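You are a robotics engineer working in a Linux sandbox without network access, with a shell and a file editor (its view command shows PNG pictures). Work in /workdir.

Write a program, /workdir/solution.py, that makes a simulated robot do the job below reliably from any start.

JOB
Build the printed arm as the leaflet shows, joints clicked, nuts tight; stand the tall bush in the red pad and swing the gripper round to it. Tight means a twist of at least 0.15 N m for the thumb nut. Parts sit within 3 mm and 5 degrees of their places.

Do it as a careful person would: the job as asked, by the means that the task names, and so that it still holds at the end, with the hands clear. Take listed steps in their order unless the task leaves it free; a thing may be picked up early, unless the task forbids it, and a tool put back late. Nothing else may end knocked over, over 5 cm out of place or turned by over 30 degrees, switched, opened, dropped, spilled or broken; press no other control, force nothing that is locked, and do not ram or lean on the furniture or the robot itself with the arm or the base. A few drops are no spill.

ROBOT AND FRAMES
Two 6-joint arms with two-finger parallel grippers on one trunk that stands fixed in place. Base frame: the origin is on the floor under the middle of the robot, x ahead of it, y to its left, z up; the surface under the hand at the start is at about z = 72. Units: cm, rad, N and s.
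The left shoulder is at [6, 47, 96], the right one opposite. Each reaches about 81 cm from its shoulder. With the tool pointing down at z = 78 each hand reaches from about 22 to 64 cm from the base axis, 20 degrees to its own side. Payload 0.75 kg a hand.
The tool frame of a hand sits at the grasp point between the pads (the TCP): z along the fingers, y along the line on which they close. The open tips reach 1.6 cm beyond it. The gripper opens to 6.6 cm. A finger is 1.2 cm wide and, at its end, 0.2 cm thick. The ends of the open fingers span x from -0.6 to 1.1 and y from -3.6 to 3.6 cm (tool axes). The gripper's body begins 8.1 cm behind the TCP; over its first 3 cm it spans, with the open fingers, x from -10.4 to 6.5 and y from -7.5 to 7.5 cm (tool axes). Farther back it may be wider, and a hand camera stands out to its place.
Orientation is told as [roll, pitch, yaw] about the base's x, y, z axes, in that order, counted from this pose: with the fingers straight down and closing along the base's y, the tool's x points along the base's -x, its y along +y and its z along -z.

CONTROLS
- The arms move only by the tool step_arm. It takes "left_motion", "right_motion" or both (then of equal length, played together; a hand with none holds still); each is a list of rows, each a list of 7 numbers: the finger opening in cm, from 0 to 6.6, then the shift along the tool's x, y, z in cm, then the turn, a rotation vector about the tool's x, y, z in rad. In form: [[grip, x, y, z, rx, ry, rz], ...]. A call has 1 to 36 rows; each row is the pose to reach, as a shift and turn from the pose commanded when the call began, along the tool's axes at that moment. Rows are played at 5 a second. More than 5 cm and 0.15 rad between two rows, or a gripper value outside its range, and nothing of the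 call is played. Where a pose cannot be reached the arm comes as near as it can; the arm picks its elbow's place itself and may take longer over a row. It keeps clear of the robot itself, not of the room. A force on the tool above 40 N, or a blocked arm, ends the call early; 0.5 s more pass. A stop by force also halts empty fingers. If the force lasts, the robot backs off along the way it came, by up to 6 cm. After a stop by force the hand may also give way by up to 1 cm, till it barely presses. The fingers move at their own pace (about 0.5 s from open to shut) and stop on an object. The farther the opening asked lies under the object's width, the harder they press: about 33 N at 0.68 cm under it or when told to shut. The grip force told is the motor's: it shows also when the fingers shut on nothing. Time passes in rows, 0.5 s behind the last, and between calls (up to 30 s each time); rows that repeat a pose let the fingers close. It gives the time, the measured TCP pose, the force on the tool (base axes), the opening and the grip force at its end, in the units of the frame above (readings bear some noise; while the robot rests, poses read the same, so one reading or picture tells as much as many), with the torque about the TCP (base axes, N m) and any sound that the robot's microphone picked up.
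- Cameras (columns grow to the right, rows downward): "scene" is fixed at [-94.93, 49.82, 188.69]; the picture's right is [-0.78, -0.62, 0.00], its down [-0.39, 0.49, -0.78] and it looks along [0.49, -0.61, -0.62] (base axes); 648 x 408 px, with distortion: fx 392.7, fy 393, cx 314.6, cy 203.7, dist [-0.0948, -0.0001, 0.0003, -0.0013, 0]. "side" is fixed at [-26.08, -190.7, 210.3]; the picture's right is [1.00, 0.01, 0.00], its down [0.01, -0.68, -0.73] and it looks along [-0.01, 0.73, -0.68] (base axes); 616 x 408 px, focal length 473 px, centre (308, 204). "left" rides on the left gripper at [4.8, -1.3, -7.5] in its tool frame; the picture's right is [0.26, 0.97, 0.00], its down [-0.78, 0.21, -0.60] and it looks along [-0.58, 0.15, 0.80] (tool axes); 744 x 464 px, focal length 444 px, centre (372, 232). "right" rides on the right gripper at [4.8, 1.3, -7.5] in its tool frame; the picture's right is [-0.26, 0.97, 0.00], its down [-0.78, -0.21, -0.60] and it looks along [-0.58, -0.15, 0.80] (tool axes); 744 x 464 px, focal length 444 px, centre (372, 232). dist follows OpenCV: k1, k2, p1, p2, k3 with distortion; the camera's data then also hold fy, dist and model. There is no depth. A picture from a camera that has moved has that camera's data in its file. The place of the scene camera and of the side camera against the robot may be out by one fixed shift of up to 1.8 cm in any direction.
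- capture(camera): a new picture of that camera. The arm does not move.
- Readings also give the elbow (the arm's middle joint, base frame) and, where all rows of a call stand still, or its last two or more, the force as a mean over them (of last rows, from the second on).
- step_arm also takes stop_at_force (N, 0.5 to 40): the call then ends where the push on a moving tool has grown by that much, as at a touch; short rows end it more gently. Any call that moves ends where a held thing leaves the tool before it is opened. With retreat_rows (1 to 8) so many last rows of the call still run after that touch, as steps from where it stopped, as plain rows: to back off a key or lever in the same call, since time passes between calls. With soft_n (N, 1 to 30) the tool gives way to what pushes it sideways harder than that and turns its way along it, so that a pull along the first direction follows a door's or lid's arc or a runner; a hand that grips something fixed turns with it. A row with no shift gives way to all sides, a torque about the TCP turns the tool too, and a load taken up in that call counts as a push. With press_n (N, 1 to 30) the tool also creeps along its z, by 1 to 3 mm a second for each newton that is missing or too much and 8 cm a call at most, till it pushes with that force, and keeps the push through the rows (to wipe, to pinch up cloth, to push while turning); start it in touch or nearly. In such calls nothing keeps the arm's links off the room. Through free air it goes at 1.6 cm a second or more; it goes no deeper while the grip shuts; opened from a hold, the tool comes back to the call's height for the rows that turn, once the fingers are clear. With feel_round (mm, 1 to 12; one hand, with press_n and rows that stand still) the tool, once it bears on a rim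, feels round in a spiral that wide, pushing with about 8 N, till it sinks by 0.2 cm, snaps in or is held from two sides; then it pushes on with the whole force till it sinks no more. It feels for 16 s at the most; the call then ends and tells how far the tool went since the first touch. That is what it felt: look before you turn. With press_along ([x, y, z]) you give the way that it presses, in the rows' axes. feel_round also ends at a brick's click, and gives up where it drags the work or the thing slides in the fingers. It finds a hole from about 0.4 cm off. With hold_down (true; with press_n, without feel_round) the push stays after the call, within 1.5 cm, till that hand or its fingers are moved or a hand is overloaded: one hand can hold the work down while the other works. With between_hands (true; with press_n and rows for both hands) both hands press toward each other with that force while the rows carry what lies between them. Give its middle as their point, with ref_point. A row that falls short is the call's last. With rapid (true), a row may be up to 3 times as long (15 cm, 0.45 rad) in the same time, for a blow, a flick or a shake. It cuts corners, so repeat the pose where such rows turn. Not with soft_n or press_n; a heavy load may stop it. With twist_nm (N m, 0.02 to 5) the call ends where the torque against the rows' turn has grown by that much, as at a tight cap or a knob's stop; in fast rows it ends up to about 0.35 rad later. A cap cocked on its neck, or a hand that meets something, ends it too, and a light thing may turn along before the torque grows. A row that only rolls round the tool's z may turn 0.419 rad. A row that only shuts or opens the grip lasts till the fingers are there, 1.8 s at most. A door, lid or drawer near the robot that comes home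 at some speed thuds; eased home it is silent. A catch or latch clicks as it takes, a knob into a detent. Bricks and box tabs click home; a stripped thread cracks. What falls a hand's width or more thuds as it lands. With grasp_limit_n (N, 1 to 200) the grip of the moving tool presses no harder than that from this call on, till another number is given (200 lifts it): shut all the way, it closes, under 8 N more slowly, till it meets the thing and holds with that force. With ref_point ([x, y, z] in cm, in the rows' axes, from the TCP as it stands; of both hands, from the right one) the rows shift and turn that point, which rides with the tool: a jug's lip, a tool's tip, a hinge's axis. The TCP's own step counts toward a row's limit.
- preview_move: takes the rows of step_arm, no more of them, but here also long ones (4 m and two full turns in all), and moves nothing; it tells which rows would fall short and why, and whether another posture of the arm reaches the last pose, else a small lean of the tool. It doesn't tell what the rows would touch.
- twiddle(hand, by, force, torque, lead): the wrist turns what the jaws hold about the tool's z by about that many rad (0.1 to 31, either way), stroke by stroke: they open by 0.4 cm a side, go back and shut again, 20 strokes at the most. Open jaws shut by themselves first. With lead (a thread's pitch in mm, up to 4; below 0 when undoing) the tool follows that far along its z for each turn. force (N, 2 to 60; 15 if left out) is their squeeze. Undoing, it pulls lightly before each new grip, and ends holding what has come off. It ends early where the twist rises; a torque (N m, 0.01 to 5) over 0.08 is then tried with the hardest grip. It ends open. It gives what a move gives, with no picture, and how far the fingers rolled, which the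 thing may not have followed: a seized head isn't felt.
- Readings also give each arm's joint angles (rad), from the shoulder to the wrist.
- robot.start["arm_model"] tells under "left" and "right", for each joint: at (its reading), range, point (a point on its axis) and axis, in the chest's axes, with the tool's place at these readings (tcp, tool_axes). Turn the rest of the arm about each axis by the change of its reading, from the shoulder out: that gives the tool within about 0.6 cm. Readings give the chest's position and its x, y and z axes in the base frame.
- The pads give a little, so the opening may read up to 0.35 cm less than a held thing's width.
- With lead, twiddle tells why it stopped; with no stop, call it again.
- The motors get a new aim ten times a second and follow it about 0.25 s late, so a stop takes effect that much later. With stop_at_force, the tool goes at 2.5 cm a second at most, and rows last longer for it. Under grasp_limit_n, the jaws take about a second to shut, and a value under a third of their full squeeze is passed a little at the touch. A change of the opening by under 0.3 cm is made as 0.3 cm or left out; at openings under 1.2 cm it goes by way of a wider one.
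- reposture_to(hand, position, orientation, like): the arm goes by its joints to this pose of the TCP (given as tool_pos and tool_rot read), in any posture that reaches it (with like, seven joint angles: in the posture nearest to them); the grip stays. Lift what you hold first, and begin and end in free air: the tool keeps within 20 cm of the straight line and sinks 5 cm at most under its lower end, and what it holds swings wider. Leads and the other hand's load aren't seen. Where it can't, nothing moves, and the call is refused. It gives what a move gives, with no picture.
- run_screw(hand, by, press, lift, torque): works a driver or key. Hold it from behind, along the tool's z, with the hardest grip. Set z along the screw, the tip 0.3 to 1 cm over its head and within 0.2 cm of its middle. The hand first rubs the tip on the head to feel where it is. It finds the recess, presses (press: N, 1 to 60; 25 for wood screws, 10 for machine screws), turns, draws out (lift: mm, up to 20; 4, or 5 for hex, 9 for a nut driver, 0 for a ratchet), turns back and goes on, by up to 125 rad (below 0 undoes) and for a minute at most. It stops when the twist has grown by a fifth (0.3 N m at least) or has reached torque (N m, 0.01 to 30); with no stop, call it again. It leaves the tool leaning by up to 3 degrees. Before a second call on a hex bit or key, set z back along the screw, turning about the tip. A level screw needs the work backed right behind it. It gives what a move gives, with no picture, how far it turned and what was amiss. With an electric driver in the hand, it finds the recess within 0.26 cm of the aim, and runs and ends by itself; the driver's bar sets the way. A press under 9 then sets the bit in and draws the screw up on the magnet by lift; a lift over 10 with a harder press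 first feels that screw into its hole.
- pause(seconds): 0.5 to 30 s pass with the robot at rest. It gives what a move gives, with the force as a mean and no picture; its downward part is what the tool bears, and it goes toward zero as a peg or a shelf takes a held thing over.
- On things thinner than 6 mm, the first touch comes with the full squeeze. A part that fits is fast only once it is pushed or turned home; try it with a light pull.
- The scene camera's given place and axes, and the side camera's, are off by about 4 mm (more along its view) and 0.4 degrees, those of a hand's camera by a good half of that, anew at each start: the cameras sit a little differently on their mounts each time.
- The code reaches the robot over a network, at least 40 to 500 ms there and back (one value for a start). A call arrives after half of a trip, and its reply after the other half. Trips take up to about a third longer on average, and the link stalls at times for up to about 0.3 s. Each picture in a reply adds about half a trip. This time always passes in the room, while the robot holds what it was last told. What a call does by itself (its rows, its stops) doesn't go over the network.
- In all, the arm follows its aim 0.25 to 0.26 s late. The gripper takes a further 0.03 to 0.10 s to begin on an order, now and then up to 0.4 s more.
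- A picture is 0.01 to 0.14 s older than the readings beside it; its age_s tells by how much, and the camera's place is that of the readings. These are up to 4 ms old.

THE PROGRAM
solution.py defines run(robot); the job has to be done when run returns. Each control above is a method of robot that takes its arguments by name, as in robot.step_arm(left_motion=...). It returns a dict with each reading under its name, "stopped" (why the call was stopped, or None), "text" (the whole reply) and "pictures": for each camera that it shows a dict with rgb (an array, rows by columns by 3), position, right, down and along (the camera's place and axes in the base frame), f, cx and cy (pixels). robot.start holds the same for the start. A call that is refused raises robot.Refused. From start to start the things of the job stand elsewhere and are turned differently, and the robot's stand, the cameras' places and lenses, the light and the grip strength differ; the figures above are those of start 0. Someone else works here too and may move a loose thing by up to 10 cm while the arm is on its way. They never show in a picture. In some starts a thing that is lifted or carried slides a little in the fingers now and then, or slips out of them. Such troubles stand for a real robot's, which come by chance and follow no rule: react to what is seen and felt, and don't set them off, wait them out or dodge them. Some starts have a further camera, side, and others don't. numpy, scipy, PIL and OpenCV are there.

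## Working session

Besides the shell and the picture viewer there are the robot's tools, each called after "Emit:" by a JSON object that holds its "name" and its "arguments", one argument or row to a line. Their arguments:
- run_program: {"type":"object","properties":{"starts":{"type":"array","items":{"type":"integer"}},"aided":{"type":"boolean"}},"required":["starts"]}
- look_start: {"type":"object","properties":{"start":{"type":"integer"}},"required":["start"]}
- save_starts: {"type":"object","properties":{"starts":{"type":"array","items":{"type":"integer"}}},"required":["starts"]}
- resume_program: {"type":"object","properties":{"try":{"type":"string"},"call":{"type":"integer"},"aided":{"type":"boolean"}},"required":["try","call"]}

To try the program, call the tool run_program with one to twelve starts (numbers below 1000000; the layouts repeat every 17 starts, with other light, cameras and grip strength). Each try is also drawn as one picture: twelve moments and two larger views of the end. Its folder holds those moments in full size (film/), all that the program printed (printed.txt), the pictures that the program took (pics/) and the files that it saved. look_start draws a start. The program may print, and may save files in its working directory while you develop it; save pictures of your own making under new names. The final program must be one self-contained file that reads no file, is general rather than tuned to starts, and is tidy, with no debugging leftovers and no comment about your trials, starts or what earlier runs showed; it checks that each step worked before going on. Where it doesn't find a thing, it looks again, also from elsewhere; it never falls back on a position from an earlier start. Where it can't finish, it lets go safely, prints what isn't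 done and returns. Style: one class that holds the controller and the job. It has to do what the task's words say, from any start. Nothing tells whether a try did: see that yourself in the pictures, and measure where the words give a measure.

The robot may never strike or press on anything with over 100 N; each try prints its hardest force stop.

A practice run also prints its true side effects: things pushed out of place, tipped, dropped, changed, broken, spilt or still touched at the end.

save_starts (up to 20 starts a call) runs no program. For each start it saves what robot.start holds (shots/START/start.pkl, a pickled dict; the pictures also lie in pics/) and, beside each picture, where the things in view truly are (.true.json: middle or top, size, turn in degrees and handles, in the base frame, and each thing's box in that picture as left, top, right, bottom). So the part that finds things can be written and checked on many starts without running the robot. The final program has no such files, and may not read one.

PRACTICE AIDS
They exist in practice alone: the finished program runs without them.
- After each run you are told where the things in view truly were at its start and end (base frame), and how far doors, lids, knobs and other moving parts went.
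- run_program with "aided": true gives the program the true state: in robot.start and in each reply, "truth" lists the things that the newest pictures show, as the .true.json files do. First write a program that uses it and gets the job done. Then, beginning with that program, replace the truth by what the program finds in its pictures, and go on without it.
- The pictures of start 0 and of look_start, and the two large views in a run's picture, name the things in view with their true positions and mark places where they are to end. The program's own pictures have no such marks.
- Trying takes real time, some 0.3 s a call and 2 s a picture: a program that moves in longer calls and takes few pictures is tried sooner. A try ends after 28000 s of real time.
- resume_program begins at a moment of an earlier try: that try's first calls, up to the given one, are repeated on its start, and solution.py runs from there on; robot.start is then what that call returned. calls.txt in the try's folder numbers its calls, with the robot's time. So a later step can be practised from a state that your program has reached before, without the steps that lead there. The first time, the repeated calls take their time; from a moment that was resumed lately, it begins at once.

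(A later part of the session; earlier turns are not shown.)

```bash
cd /workdir && ls && wc -l src/*.py dev/*.py | tail -50 && cat dev/cfg.txt dev/resume.txt
```

```text
crop.py
dev
lab.py
mk.sh
mont.py
pics
runs
shots
solution.py
src
start0
v
    12 dev/camu.py
    33 dev/du.py
    14 dev/e10.py
    18 dev/e11.py
    34 dev/e12.py
    25 dev/e12lib.py
    33 dev/e13.py
    28 dev/e14.py
    34 dev/e15.py
    32 dev/e16.py
    18 dev/e3.py
    18 dev/e4.py
    20 dev/e5.py
   245 dev/geo.py
     3 dev/hand_try.py
    73 dev/harness.py
    66 dev/lib0.py
    18 dev/main.py
    44 dev/models0.py
    18 dev/off.py
    14 dev/plot.py
    26 dev/t1.py
    20 dev/t10.py
    16 dev/t11.py
    27 dev/t12.py
     7 dev/t13.py
    26 dev/t2.py
    25 dev/t20.py
     9 dev/t21.py
    47 dev/t22.py
    10 dev/t23.py
    29 dev/t24.py
    17 dev/t24b.py
    13 dev/t25.py
    15 dev/t26.py
    11 dev/t27.py
     9 dev/t28.py
     7 dev/t29.py
    30 dev/t3.py
    13 dev/t30.py
    11 dev/t31.py
    21 dev/t32.py
     9 dev/t33.py
    45 dev/t4.py
    38 dev/t5.py
    10 dev/t6.py
    46 dev/t7.py
    18 dev/t8.py
    11 dev/t9.py
  3085 total
till=16
018_start0 123
```

```bash
cd /workdir && cat src/p1.py src/p2.py
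```

```text
"""Build the printed arm, stand the bush in the red pad and swing the gripper round to it.

Units are cm, rad and N. A pose is a 4x4 matrix; a twist is a shift and a turn, six numbers.
One Kalman filter holds the poses of all things and the errors of both arms. It is fed by
matching the edges of solid models in the pictures of the two hand cameras.
"""
from functools import lru_cache
from itertools import product
from types import SimpleNamespace as Record

import cv2
import numpy as np
from numpy.linalg import norm
from scipy.linalg import block_diag
from scipy.ndimage import binary_fill_holes
from scipy.optimize import lsq_linear
from scipy.spatial import ConvexHull
from scipy.spatial.transform import Rotation

X, Y, Z = np.eye(3)
HERE = np.eye(4)
PI = np.pi
TABLE = 72.0
OPEN = 6.6
OTHER = {"left": "right", "right": "left"}


# ------------------------------------------------------------------ rigid motions

def turn(vector):
    pose = np.eye(4)
    pose[:3, :3] = cv2.Rodrigues(np.asarray(vector, float))[0]
    return pose


def shift(x=0.0, y=0.0, z=0.0):
    pose = np.eye(4)
    pose[:3, 3] = x, y, z
    return pose


def frame(x, y, z, origin):
    pose = shift(*origin)
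    pose[:3, :3] = Rotation.from_matrix(np.array([x, y, z]).T).as_matrix()
    return pose


def inverse(pose):
    return np.linalg.inv(pose)


def carry(pose, points):
    """Points moved by one pose, or by each of a stack of poses."""
    origin = pose[..., None, :3, 3] if pose.ndim > 2 else pose[:3, 3]
    return np.asarray(points, float) @ np.swapaxes(pose[..., :3, :3], -1, -2) + origin


def pose_of(twist):
    return shift(*twist[:3]) @ turn(twist[3:])


def twist_of(pose):
    return np.r_[pose[:3, 3], Rotation.from_matrix(pose[:3, :3]).as_rotvec()]


def adjoint(pose):
    """The matrix that takes a twist in a pose's own axes to the frame that the pose counts from."""
    axes = pose[:3, :3]
    return np.block([[axes, np.cross(pose[:3, 3], axes.T).T], [np.zeros((3, 3)), axes]])


def blend(first, last, share):
    return first @ pose_of(share * twist_of(inverse(first) @ last))


def bearing(vector):
    return np.arctan2(vector[1], vector[0])


def wrap(angle):
    return (angle + PI) % (2 * PI) - PI


def unit(vectors):
    return vectors / (norm(vectors, axis=-1, keepdims=True) + 1e-12)


def thin(items, most):
    """At most so many of the items, evenly picked."""
    return items if len(items) <= most else items[np.linspace(0, len(items) - 1, most).astype(int)]


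# ------------------------------------------------------------------ solids

def rounded(*circles):
    """The outline round circles (x, y, radius) that are given anticlockwise."""
    circles = np.array(circles, float)
    gap = np.roll(circles, -1, 0) - circles
    normal = np.arctan2(gap[:, 1], gap[:, 0]) - np.arccos(-gap[:, 2] / np.hypot(gap[:, 0], gap[:, 1]))
    points = []
    for (x, y, radius), start, end in zip(circles, np.roll(normal, 1), normal):
        span = (end - start) % (2 * PI)
        angles = start + np.linspace(0, span, int(span / 0.27) + 2 if radius else 1)
        points += [(x + radius * np.cos(a), y + radius * np.sin(a)) for a in angles]
    return np.array(points)


def box(x0, x1, y0, y1, r=0.0):
    return rounded((x1 - r, y0 + r, r), (x1 - r, y1 - r, r), (x0 + r, y1 - r, r), (x0 + r, y0 + r, r))


def disc(x, y, radius, flat=None):
    """A circle; with flat, a D that is cut off so far above its middle."""
    if flat is None:
        angles = np.arange(20) * PI / 10
    else:
        cut = np.arccos(flat / radius)
        angles = PI / 2 + np.linspace(cut, 2 * PI - cut, 16)
    return np.c_[x + radius * np.cos(angles), y + radius * np.sin(angles)]


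def block(xs, ys, zs):
    return list(product(xs, ys, zs))


def spread(start, end, spacing):
    count = max(1, round(norm(end - start) / spacing))
    return start + (np.arange(count)[:, None] + 0.5) / count * (end - start)


def edge(start, end, first, second, smooth=False, pose=HERE):
    """Rows along an edge: point, direction, the normals of its two faces, and whether it is smooth."""
    start, end = carry(pose, [start, end])
    points = spread(start, end, 0.17)
    rest = np.r_[unit(end - start), pose[:3, :3] @ first, pose[:3, :3] @ second, smooth]
    return np.c_[points, np.tile(rest, (len(points), 1))]


def sides(outline, level):
    """The start, end and outward normal of each side of an outline that lies at a level."""
    ring = np.c_[outline, np.full(len(outline), level)]
    ahead = np.roll(ring, -1, 0)
    return ring, ahead, np.cross(unit(ahead - ring), Z)


def solid(prisms=(), holes=(), plain=(), hulls=(), marks=()):
    """A rigid body of convex pieces.

    prisms are (outline, bottom, top[, pose]); their edges are looked for in pictures, and so are
    the rims of holes (outline, level, side) and the marks (start, end, normal). plain prisms and
    hulls (lists of corners) only take up room.
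    """
    pieces, edges = [np.array(corners, float) for corners in hulls], [np.zeros((0, 13))]
    for number, (outline, bottom, top, *pose) in enumerate([*prisms, *plain]):
        pose = pose[0] if pose else HERE
        (low, low_next, normals), (high, high_next, _) = sides(outline, bottom), sides(outline, top)
        pieces.append(carry(pose, np.r_[low, high]))
        for i, normal in enumerate(normals if number < len(prisms) else ()):
            edges += [edge(low[i], low_next[i], -Z, normal, False, pose),
                      edge(high[i], high_next[i], Z, normal, False, pose),
                      edge(low[i], high[i], normals[i - 1], normal, normals[i - 1] @ normal > 0.9, pose)]
    planes, skin = [], []
    for corners in pieces:
        hull = ConvexHull(corners)
        planes.append(hull.equations[np.unique(hull.equations.round(4) + 0.0, axis=0, return_index=True)[1]])
        pairs = {tuple(sorted(pair)) for a, b, c in hull.simplices for pair in ((a, b), (b, c), (a, c))}
        skin += [corners] + [spread(corners[a], corners[b], 0.3) for a, b in sorted(pairs)]
    corners, skin = np.concatenate(pieces), np.concatenate(skin)
    centre = (corners.min(0) + corners.max(0)) / 2
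    radius = norm(corners - centre, axis=1).max()
    grid = np.floor(skin / np.clip(radius / 12, 0.3, 1.0))
    body = Record(pieces=pieces, corners=corners, centre=centre, radius=radius, planes=np.concatenate(planes),
                  starts=np.cumsum([0] + [len(p) for p in planes[:-1]]),
                  skin=skin[np.unique(grid, axis=0, return_index=True)[1]])
    edges = np.concatenate(edges)
    rims = [edge(a, b, side * Z, side * Z) for outline, level, side in holes for a, b, _ in zip(*sides(outline, level))]
    lines = [edge(a, b, normal, normal) for a, b, normal in marks]
    body.edges = np.concatenate([edges[real_edges(body, edges)], *rims, *lines])
    return body


def real_edges(body, edges):
    """False for the seams between pieces and for edges that are buried."""
    point, first, second = edges[:, :3], 0.03 * edges[:, 6:9], 0.03 * edges[:, 9:12]
    square = (np.abs(np.sum(first * second, 1)) < 2e-4)[:, None]
    steps = first - second * square, second - first * square, first + second
    a, b, c = (distance(body, point + step) < -1e-3 for step in steps)
    return ~(a | b) | (c & (a != b))


def distance(body, points):
    """A lower bound of each point's distance from a body; below zero inside it."""
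    heights = points @ body.planes[:, :3].T + body.planes[:, 3]
    return np.maximum.reduceat(heights, body.starts, axis=-1).min(-1)


def gaps(first, poses, second, enough):
    """The room between two bodies for a stack of poses of the first in the second's frame."""
    room = np.full(len(poses), float(enough))
    for body, other, placed in ((first, second, poses), (second, first, inverse(poses))):
        near = np.flatnonzero(distance(other, carry(placed, [body.centre])[:, 0]) < body.radius + enough)
        points = carry(placed[near], body.skin)
        low, high = other.corners.min(0) - enough, other.corners.max(0) + enough
        which, index = np.nonzero(np.all((points > low) & (points < high), -1))
        np.minimum.at(room, near[which], distance(other, points[which, index]))
    return room


def hides(body, points, eye, margin=0.0):
    """Whether a body stands between the eye and each point; all count in the body's frame."""
    hidden = np.zeros(len(points), bool)
    sight = unit(points - eye)
    near = np.flatnonzero(norm(np.cross(sight, body.centre - eye), axis=1) < body.radius + margin)
    height = points[near] @ body.planes[:, :3].T + body.planes[:, 3] - margin
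    rise = body.planes[:, :3] @ eye + body.planes[:, 3] - margin - height
    crossing = -height / np.where(np.abs(rise) < 1e-9, 1e-9, rise)
    enter = np.maximum.reduceat(np.where(rise < 0, crossing, -np.inf), body.starts, axis=1)
    leave = np.minimum.reduceat(np.where(rise >= 0, crossing, np.inf), body.starts, axis=1)
    least = 0.06 / norm(eye - points[near], axis=1, keepdims=True)
    hidden[near] = np.any(np.maximum(enter, least) < np.minimum(leave, 1), 1)
    return hidden


def outline_from(body, eye, most):
    """The edge rows of a body that show from a point in its frame."""
    edges = body.edges
    sight = unit(eye - edges[:, :3])
    first, second = np.sum(sight * edges[:, 6:9], 1) > 0, np.sum(sight * edges[:, 9:12], 1) > 0
    facing = np.where(edges[:, 12] > 0, first != second, first | second)
    edges = thin(edges[facing & (np.abs(np.sum(sight * edges[:, 3:6], 1)) < 0.95)], most)
    return edges[~hides(body, edges[:, :3] + 0.008 * (edges[:, 6:9] + edges[:, 9:12]), eye)]


# ------------------------------------------------------------------ pictures

FEWEST = 15
HUES = {"table": (0, 0), "cream": (0.26, 0), "grey": (0.22, 0.18), "blue": (-0.22, 0.7),
        "orange": (0.8, -0.58), "brass": (0.42, -0.95), "red": (1.3, 0.15), "olive": (0.1, -0.7)}


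def view_of(picture):
    """A picture made ready for matching: its edges, and its colours judged against the table's."""
    smooth = cv2.GaussianBlur(np.asarray(picture["rgb"], np.float32), (0, 0), 0.9)
    gx, gy = (cv2.Scharr(smooth, cv2.CV_32F, *order, scale=1 / 32) for order in ((1, 0), (0, 1)))
    tensor = np.dstack([np.einsum("ijk,ijk->ij", a, b) for a, b in ((gx, gx), (gx, gy), (gy, gy))])
    return Record(smooth=smooth, tensor=tensor, fields={}, colours=None, focus=picture["f"],
                  grain=max(0.6, float(np.sqrt(np.median(tensor[::3, ::3, 0] + tensor[::3, ::3, 2])))),
                  centre=np.array([picture["cx"], picture["cy"]]) - 0.5, size=np.array(smooth.shape[1::-1]),
                  told=frame(picture["right"], picture["down"], picture["along"], picture["position"]))


def colours_of(view):
    """A mask for each colour that the parts have."""
    if view.colours is None:
        light = view.smooth + 4
        hue = np.log(light[..., ::2] / light[..., 1:2])
        green = np.all(np.abs(hue - [-0.25, -0.17]) < [0.14, 0.14], -1) & (light[..., 1] > 50)
        enough = green.sum() > 3000
        hue -= np.median(hue[green], 0) if enough else np.float32([-0.23, -0.16])
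        level = np.median(light[..., 1][green]) if enough else 135
        nearest = np.argmin([(hue[..., 0] - a) ** 2 + (hue[..., 1] - b) ** 2 for a, b in HUES.values()], 0)
        masks = {name: nearest == number for number, name in enumerate(HUES)}
        dull = masks["table"] | masks["grey"] | masks["cream"]
        masks["black"] = (masks["grey"] & (light[..., 1] < 0.7 * level)) | (dull & (light[..., 1] < 0.3 * level))
        masks["cream"] |= light[..., 0] > 240
        masks["brass"] |= masks["olive"]
        masks["metal"] = masks["grey"] | masks["black"] | masks["brass"] | (dull & (light[..., 0] > 1.25 * level))
        masks["grey"] = (masks["grey"] & (light[..., 1] > 0.35 * level)) | (light[..., 2] > 240)
        view.colours = masks
    return view.colours


def project(view, points):
    """The pixels of points that are given in the camera's frame."""
    return view.centre + view.focus * points[..., :2] / np.maximum(points[..., 2:], 0.1)


def within(view, pixels, border=3):
    return np.all((pixels > border) & (pixels < view.size - 1 - border), -1)


def sample(view, image, pixels, *layer):
    column, row = np.moveaxis(np.clip(pixels + 0.5, 0, view.size - 1).astype(int), -1, 0)
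    return image[(*layer, row, column)]


def contrast(view, tensor, nx, ny):
    """How steep the picture is across a normal, and how clearly that is an edge (0 to 1)."""
    across = np.maximum(tensor[..., 0] * nx * nx + 2 * tensor[..., 1] * nx * ny + tensor[..., 2] * ny * ny, 0)
    along = np.maximum(tensor[..., 0] + tensor[..., 2] - across, 0)
    strength = np.maximum(np.sqrt(across) - 1.5 * np.sqrt(along) - 1.2 * view.grain, 0)
    return np.sqrt(across), strength / (strength + 3 * view.grain + 2)


def nearness(view, pixels, normals, reach=1):
    """For each pixel, whether an edge with about that normal runs within reach (0 to 1)."""
    if 0 not in view.fields:
        view.fields[0] = [contrast(view, view.tensor, float(np.cos(a)), float(np.sin(a)))[1] for a in np.arange(8) * PI / 8]
    if reach not in view.fields:
        patch = np.ones((2 * reach + 1, 2 * reach + 1))
        view.fields[reach] = np.array([cv2.GaussianBlur(cv2.dilate(a, patch), (0, 0), 0.5 + reach) for a in view.fields[0]])
    layer = np.round(np.arctan2(normals[..., 1], normals[..., 0]) * 8 / PI).astype(int) % 8
    return sample(view, view.fields[reach], pixels, layer)


def match(view, pixels, normals, blur):
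    """For each edge point, how far off along its normal the picture's edge is, and a weight."""
    steps = np.arange(-int(2.5 * blur) - 2, int(2.5 * blur) + 3.0)
    places = (pixels[:, None] + steps[:, None] * normals[:, None]).astype(np.float32)
    tensor = cv2.remap(view.tensor, places, None, cv2.INTER_LINEAR, borderMode=cv2.BORDER_REPLICATE)
    steep, clear = contrast(view, tensor, normals[:, :1], normals[:, 1:])
    before, here, after = steep[:, :-2], steep[:, 1:-1], steep[:, 2:]
    peak = (here >= before) & (here > after)
    offsets = steps[1:-1] + peak * 0.5 * (before - after) / np.minimum(before - 2 * here + after, -1e-6)
    likely = peak * clear[:, 1:-1] * np.exp(-0.5 * (offsets / blur) ** 2)
    best = np.argmax(likely, 1)[:, None]
    return np.take_along_axis(offsets, best, 1)[:, 0], np.take_along_axis(likely, best, 1)[:, 0]


def edge_terms(view, pose, edges):
    """Pixels and normals of the edges of a body at a pose in the camera's frame, and how far
    each would move along its normal for a twist of the body in its own axes."""
    points = carry(pose, edges[:, :3])
    plane = np.cross(points, edges[:, 3:6] @ pose[:3, :3].T)
    plane /= norm(plane[:, :2], axis=1, keepdims=True) + 1e-9
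    pull = (plane * view.focus / np.maximum(points[:, 2:], 1)) @ pose[:3, :3]
    return project(view, points), plane[:, :2], np.c_[pull, np.cross(edges[:, :3], pull)]


def information(pose, edges, rates, weights):
    """The information on a body's twist in weighted edges, and the matrix that turns their offsets into a pull.
< truncated lines 332-476 >
....full(6, 0.035), 0, 0.025, 0.025, 0.02, 0.02, 0]
WANDER = np.array([0.2, 0.2, 0.2, 0.01, 0.01, 0.01])
MOUNT = np.array([0.14, 0.14, 0.3, 0.004, 0.004, 0.004])
FRICTION = np.array([0.0025, 0.012, 0.007, 0.0015, 0.002, 0.002])
STIFFNESS = np.array([7500, 28000, 28000, 4500, 8000, 1000])
DROOP = np.array([0, -0.008, -0.003, 0, -0.004, 0])
TRAVEL = np.array([1, 1, 1, 0.6, 0.6, 0.6])
JAW_HULLS = [block((-0.15, 0.83), (0, 0.25), [1.61]) + block((-2.25, 2.05), (0.56, 2.72), [-4.3]),
             block((-2.25, 2.3), (0.5, 2.7), [-4.3]) + block((-2.9, 2.8), (0.5, 2.9), (-5.2, -8.1))]
JAW_LINES = [((-0.14, 0, 1.614), (0.83, 0, 1.614)), ((-0.14, 0, 1.614), (-1.784, 0.441, -3)),
             ((0.83, 0.25, 1.614), (1.778, 2.179, -3))]
PLATFORM = solid(hulls=[block((10, 21), (-64, 64), (74, 84))])
LINK = solid(hulls=[block((-3.2, 3.2), (-3.2, 3.2), (-FOREARM, 3.2))])


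def spins(angles, axis):
    poses = np.tile(HERE, (len(angles), 1, 1))
    poses[:, :3, :3] = Rotation.from_rotvec(np.outer(angles, axis)).as_matrix()
    return poses


def chain(shoulder, joints):
    """For a stack of joint angles, the frames behind each of the six joints, and the tool's."""
    q = np.atleast_2d(joints).T
    waist = shift(*shoulder) @ spins(q[0], Z)
    upper = waist @ spins(q[1] + ELBOW_SET, Y)
    elbow = upper @ shift(z=UPPER_ARM) @ spins(q[2] - ELBOW_SET, Y)
    fore = elbow @ shift(z=FOREARM) @ spins(q[3], Z)
    wrist = fore @ spins(q[4], Y)
    hand = wrist @ spins(q[5], Z)
    return waist, upper, elbow, fore, wrist, hand, hand @ shift(z=HAND)


def forward(shoulder, joints):
    return chain(shoulder, joints)[-1][0]


def jacobian(shoulder, joints):
    """The twist in the base frame for a turn of each joint, as columns."""
    frames = [pose[0] for pose in chain(shoulder, joints)]
    axes = [pose[:3, column] for pose, column in zip(frames, (2, 1, 1, 2, 1, 2))]
    return np.array([np.r_[np.cross(pose[:3, 3], axis), axis] for pose, axis in zip(frames, axes)]).T


def levers(shoulder, joints):
    """How hard the hand's weight pulls on each joint, from -1 to 1."""
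    columns = jacobian(shoulder, joints)
    middle = carry(forward(shoulder, joints), -10 * Z)
    return (columns[2] + np.cross(columns[3:].T, middle)[:, 2]) / [60, 60, 40, 10, 10, 10]


def tool_reading(reply, hand):
    pose = shift(*reply[hand + "_tool_pos"])
    pose[:3, :3] = Rotation.from_euler("xyz", reply[hand + "_tool_rot"]).as_matrix() * [-1, 1, -1]
    return pose


def joint_reading(reply, hand):
    side = -1 if hand == "left" else 1
    return np.delete(reply[hand + "_joint angles"], 2) * [side, 1, 1, side, 1, side]


def densify(corners, step):
    """Joint angles along straight lines through corners."""
    corners = np.array(corners)
    legs = [np.linspace(a, b, 2 + int(norm((b - a) * TRAVEL) / step))[1:] for a, b in zip(corners, corners[1:])]
    return np.concatenate([corners[:1], *legs])


def backward(shoulder, pose, like=None):
    """The joint angles for a pose of the tool, with the wrist bent the way it is in like."""
    x, y, z = pose[:3, 3] - HAND * pose[:3, 2] - shoulder
    span = np.clip(norm([x, y, z]), 10, UPPER_ARM + FOREARM - 1e-3)
    lean, waist = np.arctan2(np.hypot(x, y), z), np.arctan2(y, x)
    upper = lean - np.arccos((UPPER_ARM ** 2 + span ** 2 - FOREARM ** 2) / (2 * UPPER_ARM * span))
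    fore = lean + np.arccos((FOREARM ** 2 + span ** 2 - UPPER_ARM ** 2) / (2 * FOREARM * span))
    rest = (turn(waist * Z) @ turn(fore * Y))[:3, :3].T @ pose[:3, :3]
    wrist = np.array([bearing(rest[:, 2]), np.arccos(np.clip(rest[2, 2], -1, 1)), np.arctan2(rest[2, 1], -rest[2, 0])])
    if like is not None:
        both = [like[3:] + wrap(angles - like[3:]) for angles in (wrist, wrist * [1, -1, 1] + [PI, 0, PI])]
        wrist = min(both, key=lambda angles: norm(angles - like[3:]))
    return np.r_[waist, upper - ELBOW_SET, fore - upper + ELBOW_SET, wrist]


def slack(joints):
    """How far the nearest joint is from its limit, from full stretch or from a straight wrist."""
    return min(np.min(joints - LOWEST), np.min(HIGHEST - joints))


def pointing(azimuth, tilt, roll=0.0):
    """The tool's axes when it leans from straight down toward an azimuth; unrolled, the camera is below."""
    return turn(azimuth * Z) @ turn((PI - tilt) * Y) @ turn(roll * Z)


def parked(hand):
    side = 1 if hand == "left" else -1
    return shift(36, 30 * side, 104) @ pointing(-0.5 * side, 0.35)


@lru_cache(maxsize=None)
def jaws(opening):
    both = [np.array([1, side, 1]) for side in (1, -1)]
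    lines = [(*(np.add(line, Y * opening / 2) * mirror), -Z) for line in JAW_LINES for mirror in both]
    return solid(hulls=[np.add(hull, Y * opening / 2) * mirror for hull in JAW_HULLS for mirror in both], marks=lines)


@lru_cache(maxsize=None)
def palm(hand):
    side = 1.3 if hand == "right" else -1.3
    bracket = [(x, y, z) for x, z in ((-9, -9.4), (-10.6, -11.8), (-6, -15), (-2, -14.6), (-2, -12)) for y in (-3, 3)]
    return solid(hulls=[block((-2.4, 2.4), (-7.5, 7.5), (-10.4, -7.9)), block((-3.2, 3.2), (-3.2, 3.2), (-20, -10)),
                        block((2.4, 6.5), (side - 1.2, side + 1.2), (-9.5, -7.2)), bracket])


# ------------------------------------------------------------------ the things

ON_TABLE = np.array([1.5, 1.5, 0.02, 0.003, 0.003, 0.3])
GOOD = 0.3
FRONT = turn(X * PI / 2)
PAD = (7.13, -11.71)


def pegs(level):
    return [(disc(-0.9, 0, 0.5), level, level + 1.13), (disc(1.0, 0, 0.35), level, level + 1.13)]


def link(root, end, x, y, peg):
    return solid([(rounded((0, 0, root), (x, y, end)), 0, 1.2), (disc(x, y, 0.49, 0.31), 1.2, peg)],
                 [(disc(0, 0, 0.525, 0.33), level, side) for level, side in ((1.2, 1), (0, -1))])


def bracket_walls():
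    spans = [((1.9, 3.1), (-2.6, -2.0), 5.4), ((1.9, 3.1), (-1.44, 2.6), 5.4),
             ((2.55, 3.1), (-2.0, -1.44), 5.4), ((1.9, 2.55), (-2.0, -1.44), 3.6)]
    return [(box(*sorted(np.multiply(xs, side)), *ys), 0, top) for xs, ys, top in spans for side in (1, -1)]


def kind(body, colours, count=1, rests=(HERE,), round_=False, sighted=0.95, filled=0.85, bare=0.85, score=0.48):
    """A sort of thing: its colour (or points for each of its colours), the ways in which it can
    rest on the table, and the share of it that has to be in sight for it to be recognised."""
    if isinstance(colours, str):
        inner = np.concatenate([0.65 * piece + 0.35 * piece.mean(0) for piece in body.pieces if np.ptp(piece, axis=0).min() > 0.9])
        colours = {colours: thin(inner, 24)}
    colours = {colour: np.array(points, float) for colour, points in colours.items()}
    return Record(body=body, colours=colours, spot=next(iter(colours.values())).mean(0),
                  step=np.clip(body.radius / 20, 0.25, 1.0), count=count, rests=rests, round=round_, sighted=sighted, filled=filled, bare=bare, score=score)


def kind_of(name):
    return name.rstrip(" 12")


CORNERS = list(product((-7.5, 4.6), (-2.8, 2.8)))
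NUT = solid([(disc(0, 0, 1.07), 0.4, 1.4)], [(disc(0, 0, 0.32), 1.4, 1)], [(disc(0, 0, 0.8), 0, 0.4)])
KINDS = {
    "stand": kind(solid(
        [(box(-9, 6, -3.85, 3.85), -1.53, -1), (box(-9, 6, -3.85, 3.85), -11.95, -11.43),
         (disc(*PAD, 1.9), -11.6, -11.17), (rounded((*PAD, 2.2), (4.67, -3.18, 1.24)), -11.95, -11.6),
         (disc(0, 0, 1.72), -8.9, -4.35)],
        [(disc(*PAD, 1.165), -11.17, 1)] + [(disc(x, y, 0.41), -0.95, 1) for x, y in CORNERS],
        [(disc(0, 0, 1.85), -4.35, -1.53)] + [(disc(x, y, 0.8), -11.43, -1.53) for x, y in CORNERS]),
        {"red": np.c_[disc(*PAD, 1.55)[::2], np.full(10, -11.17)],
         "metal": [(6.3, -8.7, -11.6), (5.6, -6, -11.6), *block((-6, -2, 3), (-2, 2), [-1])]},
        rests=[shift(z=11.95)], sighted=0.6, bare=0.55, score=0.45),
    "hub": kind(solid(
        [(rounded((3.7, 0, 1), (0, 0, 2.3), (-3.7, 0, 1), (0, -1e-4, 2.3)), -0.82, 0.1),
         (disc(3.7, 0, 0.25), 0.1, 2.2), (disc(-3.7, 0, 0.25), 0.1, 2.2), (disc(0, -1.75, 0.25), 0.1, 0.97)]),
        {"metal": block((-2, 2), (-0.5, 0.5), [0])}, score=0.35),
    "leaflet": kind(solid(
        hulls=[block((-18.8, 18.8), (0, 18.7), [0]) + block((-18.8, 18.8), [13], [26.6])],
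        marks=[((-18.8, 0, 0), (18.8, 0, 0), -Y)] + [((x, 0, 0), (x, 6.5, 13.3), -Y) for x in (-18.8, 18.8)]),
        {"table": block(np.linspace(-16, 16, 9), [-1], [0]), "grey": block(np.linspace(-17.5, 17.5, 11), [0.3], [0.6])},
        sighted=0.15, bare=0.7, score=0.65),
    "foot": kind(solid(
        [(box(-4.85, 4.85, -2.26, 2.26, 1.3), 0, 1.2), *pegs(1.2)],
        [(hole, level, side) for hole in (disc(3.7, 0, 0.335), disc(-3.7, 0, 0.335), disc(0, -1.75, 0.3))
         for level, side in ((1.2, 1), (0, -1))]), "cream"),
    "column": kind(solid(
        [(box(-1.9, 1.9, -1.2, 1.2), 0, 8), *pegs(8)], [(disc(-0.9, 0, 0.53), 0, -1), (disc(1, 0, 0.38), 0, -1)]), "cream"),
    "bracket": kind(solid(
        [(box(-1.9, 1.9, -2.6, 2.6), 0, 1.76), *bracket_walls(),
         (disc(2.5, 0.42, 0.25), 5.4, 7.25), (disc(-2.5, 0.42, 0.25), 5.4, 7.25)]), "cream", score=0.43),
    "motor": kind(solid(
        [(disc(0, 0, 1.85), -2.85, 0, FRONT), (disc(0, 0, 1.72), -6.83, -2.85, FRONT),
         (box(-2.5, 2.5, 0.1, 1.85), 0, 0.5, FRONT), (box(-1.85, 1.85, -1.8, 0.1), 0, 0.5, FRONT),
         (disc(0, 0, 0.79), 0.5, 1.49, FRONT), (disc(0, 0, 0.49, 0.31), 1.49, 2.54, FRONT)]),
        {"brass": block((-0.3, 0.3), [-1.2], [0.3]), "metal": block((-1, 1), (1, 3.5, 6), [0])},
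        rests=[shift(z=1.88) @ turn(-0.025 * X)], filled=0.65, score=0.4),
    "clamp": kind(solid(
        [(box(-3.4, 3.4, -1.09, 1.09, 0.6), 0, 1)],
        [(disc(x, 0, 0.365), level, side) for x in (2.5, -2.5) for level, side in ((1, 1), (0, -1))]), "blue"),
    "brass nut": kind(NUT, "brass", 2, round_=True),
    "black nut": kind(NUT, "black", 2, round_=True),
    "upper arm": kind(link(2.0, 1.4, 9.5, -2, 3.12), "cream"),
    "forearm": kind(link(1.5, 1.2, 2.5, -12.2, 2.2), "cream"),
    "cap": kind(solid([(disc(0, 0, 1.2), 0, 1.32)]), "blue", round_=True),
    "body": kind(solid(
        [(rounded((0, 0, 1.2), (-2.5, -1.4, 0.39), (-2.5, -2.6, 0.39), (2.5, -2.6, 0.39), (2.5, -1.4, 0.39)), 0, 1.2),
         (disc(2.1, -2, 0.39, 0.2), 1.2, 2.22), (disc(-2.1, -2, 0.39, 0.2), 1.2, 2.22)],
        [(disc(0, 0, 0.525, 0.33), level, side) for level, side in ((1.2, 1), (0, -1))]), "orange"),
    "finger": kind(solid(
        [(rounded((0, 0, 0.79), (-0.2, -6.24, 0.15), (0.2, -6.24, 0.15)), 0, 1.2)],
        [(disc(0, 0, 0.43, 0.235), level, side) for level, side in ((1.2, 1), (0, -1))]), "black", 2),
    "bush": kind(solid([(disc(0, 0, 1.055), 0, 3.58)], [(disc(0, 0, 0.615), 3.58, 1)]), "grey", round_=True),
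}
HUB_START = turn(0.262 * Z)



# Where a thing can be gripped: x, y, the height of the fingertips' lowest corner, the direction in
# which the jaws close (None: any), the width, and a cost.
HANDLES = {
    "foot": [(0, 0, 0.25, PI / 2, 4.52, 0), (-0.9, 0, 1.4, None, 1.0, 2)],
    "column": [(0, 0, 5.6, PI / 2, 2.4, 0), (0, 0, 5.6, 0, 3.8, 0.2), (-0.9, 0, 8.2, None, 1.0, 3)],
    "bracket": [(0, 0, 0.3, PI / 2, 5.2, 0), (2.5, 0, 3.6, 0, 1.2, 2), (-2.5, 0, 3.6, 0, 1.2, 2),
                (2.5, 0.42, 5.9, None, 0.5, 4), (-2.5, 0.42, 5.9, None, 0.5, 4)],
    "motor": [(0, -1.35, -0.6, 0, 1.58, 0), (0, 2.0, -0.9, 0, 3.7, 0)],
    "clamp": [(0, 0, 0.18, PI / 2, 2.18, 0)] + [(x, 0, low, PI / 2, 2.18, 4) for x in (-2.4, 2.4) for low in (0.18, 0.6)],
    "brass nut": [(0, 0, 0.4, None, 2.14, 0)],
    "black nut": [(0, 0, 0.4, None, 2.14, 0)],
    "upper arm": [(0, 0, 0.2, 1.363, 4.0, 0), (9.5, -2, 1.6, None, 0.9, 4)],
    "forearm": [(0, 0, 0.2, 0.202, 3.0, 0)],
    "cap": [(0, 0, 0.25, None, 2.4, 0)],
    "body": [(0, -0.9, 0.2, PI / 2, 4.2, 0), (0, -2, 0.2, 0, 5.78, 3)],
    "finger": [(0, 0, 0.2, 0, 1.58, 0)],
    "bush": [(0, 0, 1.8, None, 2.11, 0)],
}

# The leaflet's steps: a part, what it goes on, its seat there, how far above the seat it comes free,
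# and the hardest push that it gets.
STEPS = [Record(kind=kind_, parent=parent, seat=seat, free=free, push=push) for kind_, parent, seat, free, push in [
    ("foot", "hub", shift(0, 0, 0.2), 2.15, 10),
    ("brass nut", "foot", shift(3.7, 0, 1.2), 1.15, 5),
    ("brass nut", "foot", shift(-3.7, 0, 1.2), 1.15, 5),
    ("column", "foot", shift(0, 0, 1.2), 1.3, 30),
    ("bracket", "column", shift(0, 0, 8), 1.3, 30),
    ("motor", "bracket", shift(0, -1.47, 3.6), 3.7, 15),
    ("clamp", "bracket", shift(0, 0.42, 5.45), 1.95, 10),
    ("black nut", "bracket", shift(2.5, 0.42, 6.45), 0.95, 5),
    ("black nut", "bracket", shift(-2.5, 0.42, 6.45), 0.95, 5),
    ("upper arm", "motor", shift(0, -1.5, 0) @ FRONT, 1.2, 30),
    ("forearm", "upper arm", shift(9.5, -2, 1.2), 2.1, 30),
    ("cap", "upper arm", shift(9.5, -2, 2.4), 0.9, 30),
    ("body", "forearm", shift(2.5, -12.2, 1.2), 1.2, 30),
    ("finger", "body", shift(2.1, -2, 1.2), 1.2, 30),
    ("finger", "body", shift(-2.1, -2, 1.2), 1.2, 30),
    ("bush", "stand", shift(*PAD, -11.6), 0.45, 2),
]]
PINCH = np.array([0.34, 0, 1.1])


def pinching(point, azimuth, tilt, roll=0.0, low=0.45):
    """The tool's pose for a grip in which the fingertips' lowest corner is so far above a point."""
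    return shift(*point) @ shift(z=low + 0.5 * (np.cos(tilt) + np.sin(tilt))) @ pointing(azimuth, tilt, roll) @ shift(*-PINCH)


@lru_cache(maxsize=None)
def grasps_of(kind_):
    """The ways to hold a thing, each with the tool's pose in the thing's frame."""
    body, found = KINDS[kind_].body, []
    for x, y, low, closing, width, cost in HANDLES[kind_]:
        azimuths = np.arange(18) * PI / 9 if closing is None else (closing + PI / 2, closing - PI / 2)
        ways = list(product(azimuths, np.radians([0, 10, 20, 28, 35, 42, 48, 55, 62, 70, 80]), (0, PI)))
        poses = np.array([pinching((x, y, 0), *way, low) for way in ways])
        clear = gaps(jaws(round(width + 0.3, 1)), poses, body, 0.1) > 0.06
        clear &= np.minimum(gaps(palm("left"), poses, body, 0.7), gaps(palm("right"), poses, body, 0.7)) > 0.6
        found += [Record(pose=pose, width=width, cost=cost, tilt=tilt, roll=roll, opening=min(OPEN, width + 1.4))
                  for pose, (_, tilt, roll), good in zip(poses, ways, clear) if good]
    return found


def twins(kind_):
    """The turns after which a thing looks the same."""
    count = 18 if KINDS[kind_].round else 2 if kind_ == "clamp" else 1
    return [turn(2 * PI * n / count * Z) for n in range(count)]


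NAMES = [f"{name} {n + 1}" if sort.count > 1 else name for name, sort in KINDS.items() for n in range(sort.count)]
# The spots on the table that the left camera surveys, with the hand's azimuth and tilt; the right mirrors them.
SURVEY = [(44, 3, 0.3, 0.1), (33, 8, 0, -0.1), (33, 26, 0, -0.1), (48, 28, 0, 0), (50, 16, 0, 0.05), (60, 14, 0.6, 0.15)]
APPROACH, HOVER, REGRASP = 6.0, 2.0, 3.0
PITCH, TWIST, NUT_OPENING = 0.08, 0.2, 3.0
```

```bash
cd /workdir && sed -n 328,420p src/p1.py; echo -------; sed -n 1,20p src/p2.py; wc -l src/*.py
```

```text
def information(pose, edges, rates, weights):
    """The information on a body's twist in weighted edges, and the matrix that turns their offsets into a pull.

    The edges' errors are alike for the most part, so there is a floor under what any number of them tells.
    """
    weighted = rates.T * weights * 2 / (1 + len(edges) / 60)
    middle = carry(pose, edges[:, :3].mean(0))
    axes = adjoint(inverse(pose) @ shift(*middle))
    floor = axes * np.square([0.01, 0.01, 0.003 * middle[2], 0.004, 0.004, 0.002]) @ axes.T
    weighted = np.linalg.solve(np.eye(6) + weighted @ rates @ floor, weighted)
    return weighted @ rates, weighted


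def evidence(view, pose, edges, blur):
    """What a picture says of a twist of a body: information, pull, and how well the edges fit."""
    pixels, normals, rates = edge_terms(view, pose, edges)
    offsets, weights = match(view, pixels, normals, blur)
    info, pulling = information(pose, edges, rates, weights / blur ** 2)
    return info, pulling @ offsets, weights.mean()


def anchored(doubt, pose, point, sigma):
    """What is left of the doubt in a body's pose when it is known where a point of it shows."""
    sight = unit(carry(pose, point))
    across = (np.eye(3) - np.outer(sight, sight)) @ pose[:3, :3] @ adjoint(shift(*-point))[:3]
    return doubt - doubt @ across.T @ np.linalg.solve(across @ doubt @ across.T + sigma ** 2 * np.eye(3), across @ doubt)


def best_twist(view, pose, edges, doubt):
    """Searches the three ways in which a body's outline is most in doubt."""
    pixels, normals, rates = edge_terms(view, pose, edges)
    values, vectors = np.linalg.eigh(doubt)
    root = vectors * np.sqrt(np.maximum(values, 0))
    _, sizes, ways = np.linalg.svd(rates @ root / np.sqrt(len(rates)), full_matrices=False)
    reach = 1 if sizes[0] < 10 else 3
    counts = np.minimum(np.ceil(3 * sizes[:3] / (1 + 0.8 * reach)), [30, 24, 5]).astype(int)
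    grid = np.array(np.meshgrid(*[np.linspace(-3, 3, 2 * n + 1) for n in counts])).reshape(3, -1).T
    grid = grid[norm(grid, axis=1) < 3.3]
    flows = [project(view, carry(pose @ pose_of(0.01 * root @ way), edges[:, :3])) - pixels for way in ways[:3]]
    moved = np.float32(pixels) + np.tensordot(np.float32(grid), 100 * np.float32(flows), 1)
    merit = np.where(within(view, moved), nearness(view, moved, normals, reach), 0.2).mean(1)
    return root @ ways[:3].T @ grid[np.argmax(merit - 0.008 * np.sum(grid ** 2, 1))]


def fit(view, pose, shown, doubt):
    """Fits a body to a picture, from a pose in the camera's frame that is in doubt by a covariance.

    shown gives the body's visible edges for a pose. The result holds the fitted pose, what the
    picture says of a twist from there, and a score from 0 to 1.
    """
    edges, twist = shown(pose), np.zeros(6)
    if len(edges) < FEWEST:
        return None
    rates = edge_terms(view, pose, edges)[2]
    scatter = np.sqrt(np.mean(np.sum(rates @ doubt * rates, 1)))
    if scatter > 1.5:
        twist = best_twist(view, pose, thin(edges, 90), doubt)
    for blur in (7, 5, 4, 3.5, 2.5, 2, 1.5, 1.2, 1, 1)[0 if scatter > 25 else 1 if scatter > 8 else 4:]:
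        if blur in (4, 2.5, 1.2):
            edges = shown(pose @ pose_of(twist))
            if len(edges) < FEWEST:
                return None
        info, pull, _ = evidence(view, pose @ pose_of(twist), edges, blur)
        twist = doubt @ np.linalg.solve(np.eye(6) + info @ doubt, pull + info @ twist)
    info, pull, score = evidence(view, pose @ pose_of(twist), edges, 1)
    return Record(pose=pose @ pose_of(twist), info=info, pull=pull, score=score, edges=edges, scatter=scatter,
                  surprise=np.sqrt(twist @ np.linalg.solve(doubt + 1e-10 * np.eye(6), twist)))


def tint(view, kind, poses):
    """For a stack of poses in the camera's frame: the share of a thing that is in sight, and the
    share of that which has the right colour (of its worst colour)."""
    shares, sighted = [], []
    for colour, points in kind.colours.items():
        pixels = project(view, carry(poses, points))
        sighted.append(within(view, pixels) & sample(view, view.free, pixels))
        right = sighted[-1] & sample(view, colours_of(view)[colour], pixels)
        shares.append((right.sum(1) + 0.5) / (sighted[-1].sum(1) + 0.5))
    return np.concatenate(sighted, 1).mean(1), np.min(shares, 0)


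def guesses(view, camera, kind, rest, most=6):
    """Poses on the table at which a thing of a kind may rest, by colour first and then by edges."""
    step, colour = kind.step, next(iter(kind.colours))
    spot, inward = carry(rest, kind.spot), inverse(camera)
    ground = np.dstack(np.meshgrid(np.arange(18, 85, step), np.arange(-55, 55, step), TABLE + spot[2])).reshape(-1, 3)
    pixels = project(view, carry(inward, ground))
    mask = binary_fill_holes(cv2.medianBlur(np.uint8(colours_of(view)[colour] & view.free & view.unclaimed), 5))
    ground = ground[within(view, pixels) & sample(view, mask, pixels) & (unit(ground - camera[:3, 3])[:, 2] < -0.55)]
    found = []
    for yaw in [0] if kind.round else np.linspace(0, 2 * PI, int(2 * PI * kind.body.radius / step / 1.5), endpoint=False):
-------
# ------------------------------------------------------------------ the robot

UPPER_ARM, FOREARM, HAND, ELBOW_SET = 30.594, 30.0, 19.97, 0.1974
TIP = np.array([0.34, 0.0, 1.61])
LOWEST = np.array([-2.9, -1.7, 0.42, -2.95, 0.2, -2.95])
HIGHEST = np.array([2.9, 1.15, 3.0, 2.95, 2.1, 2.95])
ARM_ERRORS = np.r_[np.full(6, 0.035), 0, 0.025, 0.025, 0.02, 0.02, 0]
WANDER = np.array([0.2, 0.2, 0.2, 0.01, 0.01, 0.01])
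MOUNT = np.array([0.14, 0.14, 0.3, 0.004, 0.004, 0.004])
FRICTION = np.array([0.0025, 0.012, 0.007, 0.0015, 0.002, 0.002])
STIFFNESS = np.array([7500, 28000, 28000, 4500, 8000, 1000])
DROOP = np.array([0, -0.008, -0.003, 0, -0.004, 0])
TRAVEL = np.array([1, 1, 1, 0.6, 0.6, 0.6])
JAW_HULLS = [block((-0.15, 0.83), (0, 0.25), [1.61]) + block((-2.25, 2.05), (0.56, 2.72), [-4.3]),
             block((-2.25, 2.3), (0.5, 2.7), [-4.3]) + block((-2.9, 2.8), (0.5, 2.9), (-5.2, -8.1))]
JAW_LINES = [((-0.14, 0, 1.614), (0.83, 0, 1.614)), ((-0.14, 0, 1.614), (-1.784, 0.441, -3)),
             ((0.83, 0.25, 1.614), (1.778, 2.179, -3))]
PLATFORM = solid(hulls=[block((10, 21), (-64, 64), (74, 84))])
LINK = solid(hulls=[block((-3.2, 3.2), (-3.2, 3.2), (-FOREARM, 3.2))])

  469 src/p1.py
  288 src/p2.py
  251 src/p3.py
  207 src/p4.py
  174 src/p5.py
  255 src/p6.py
 1644 total
```

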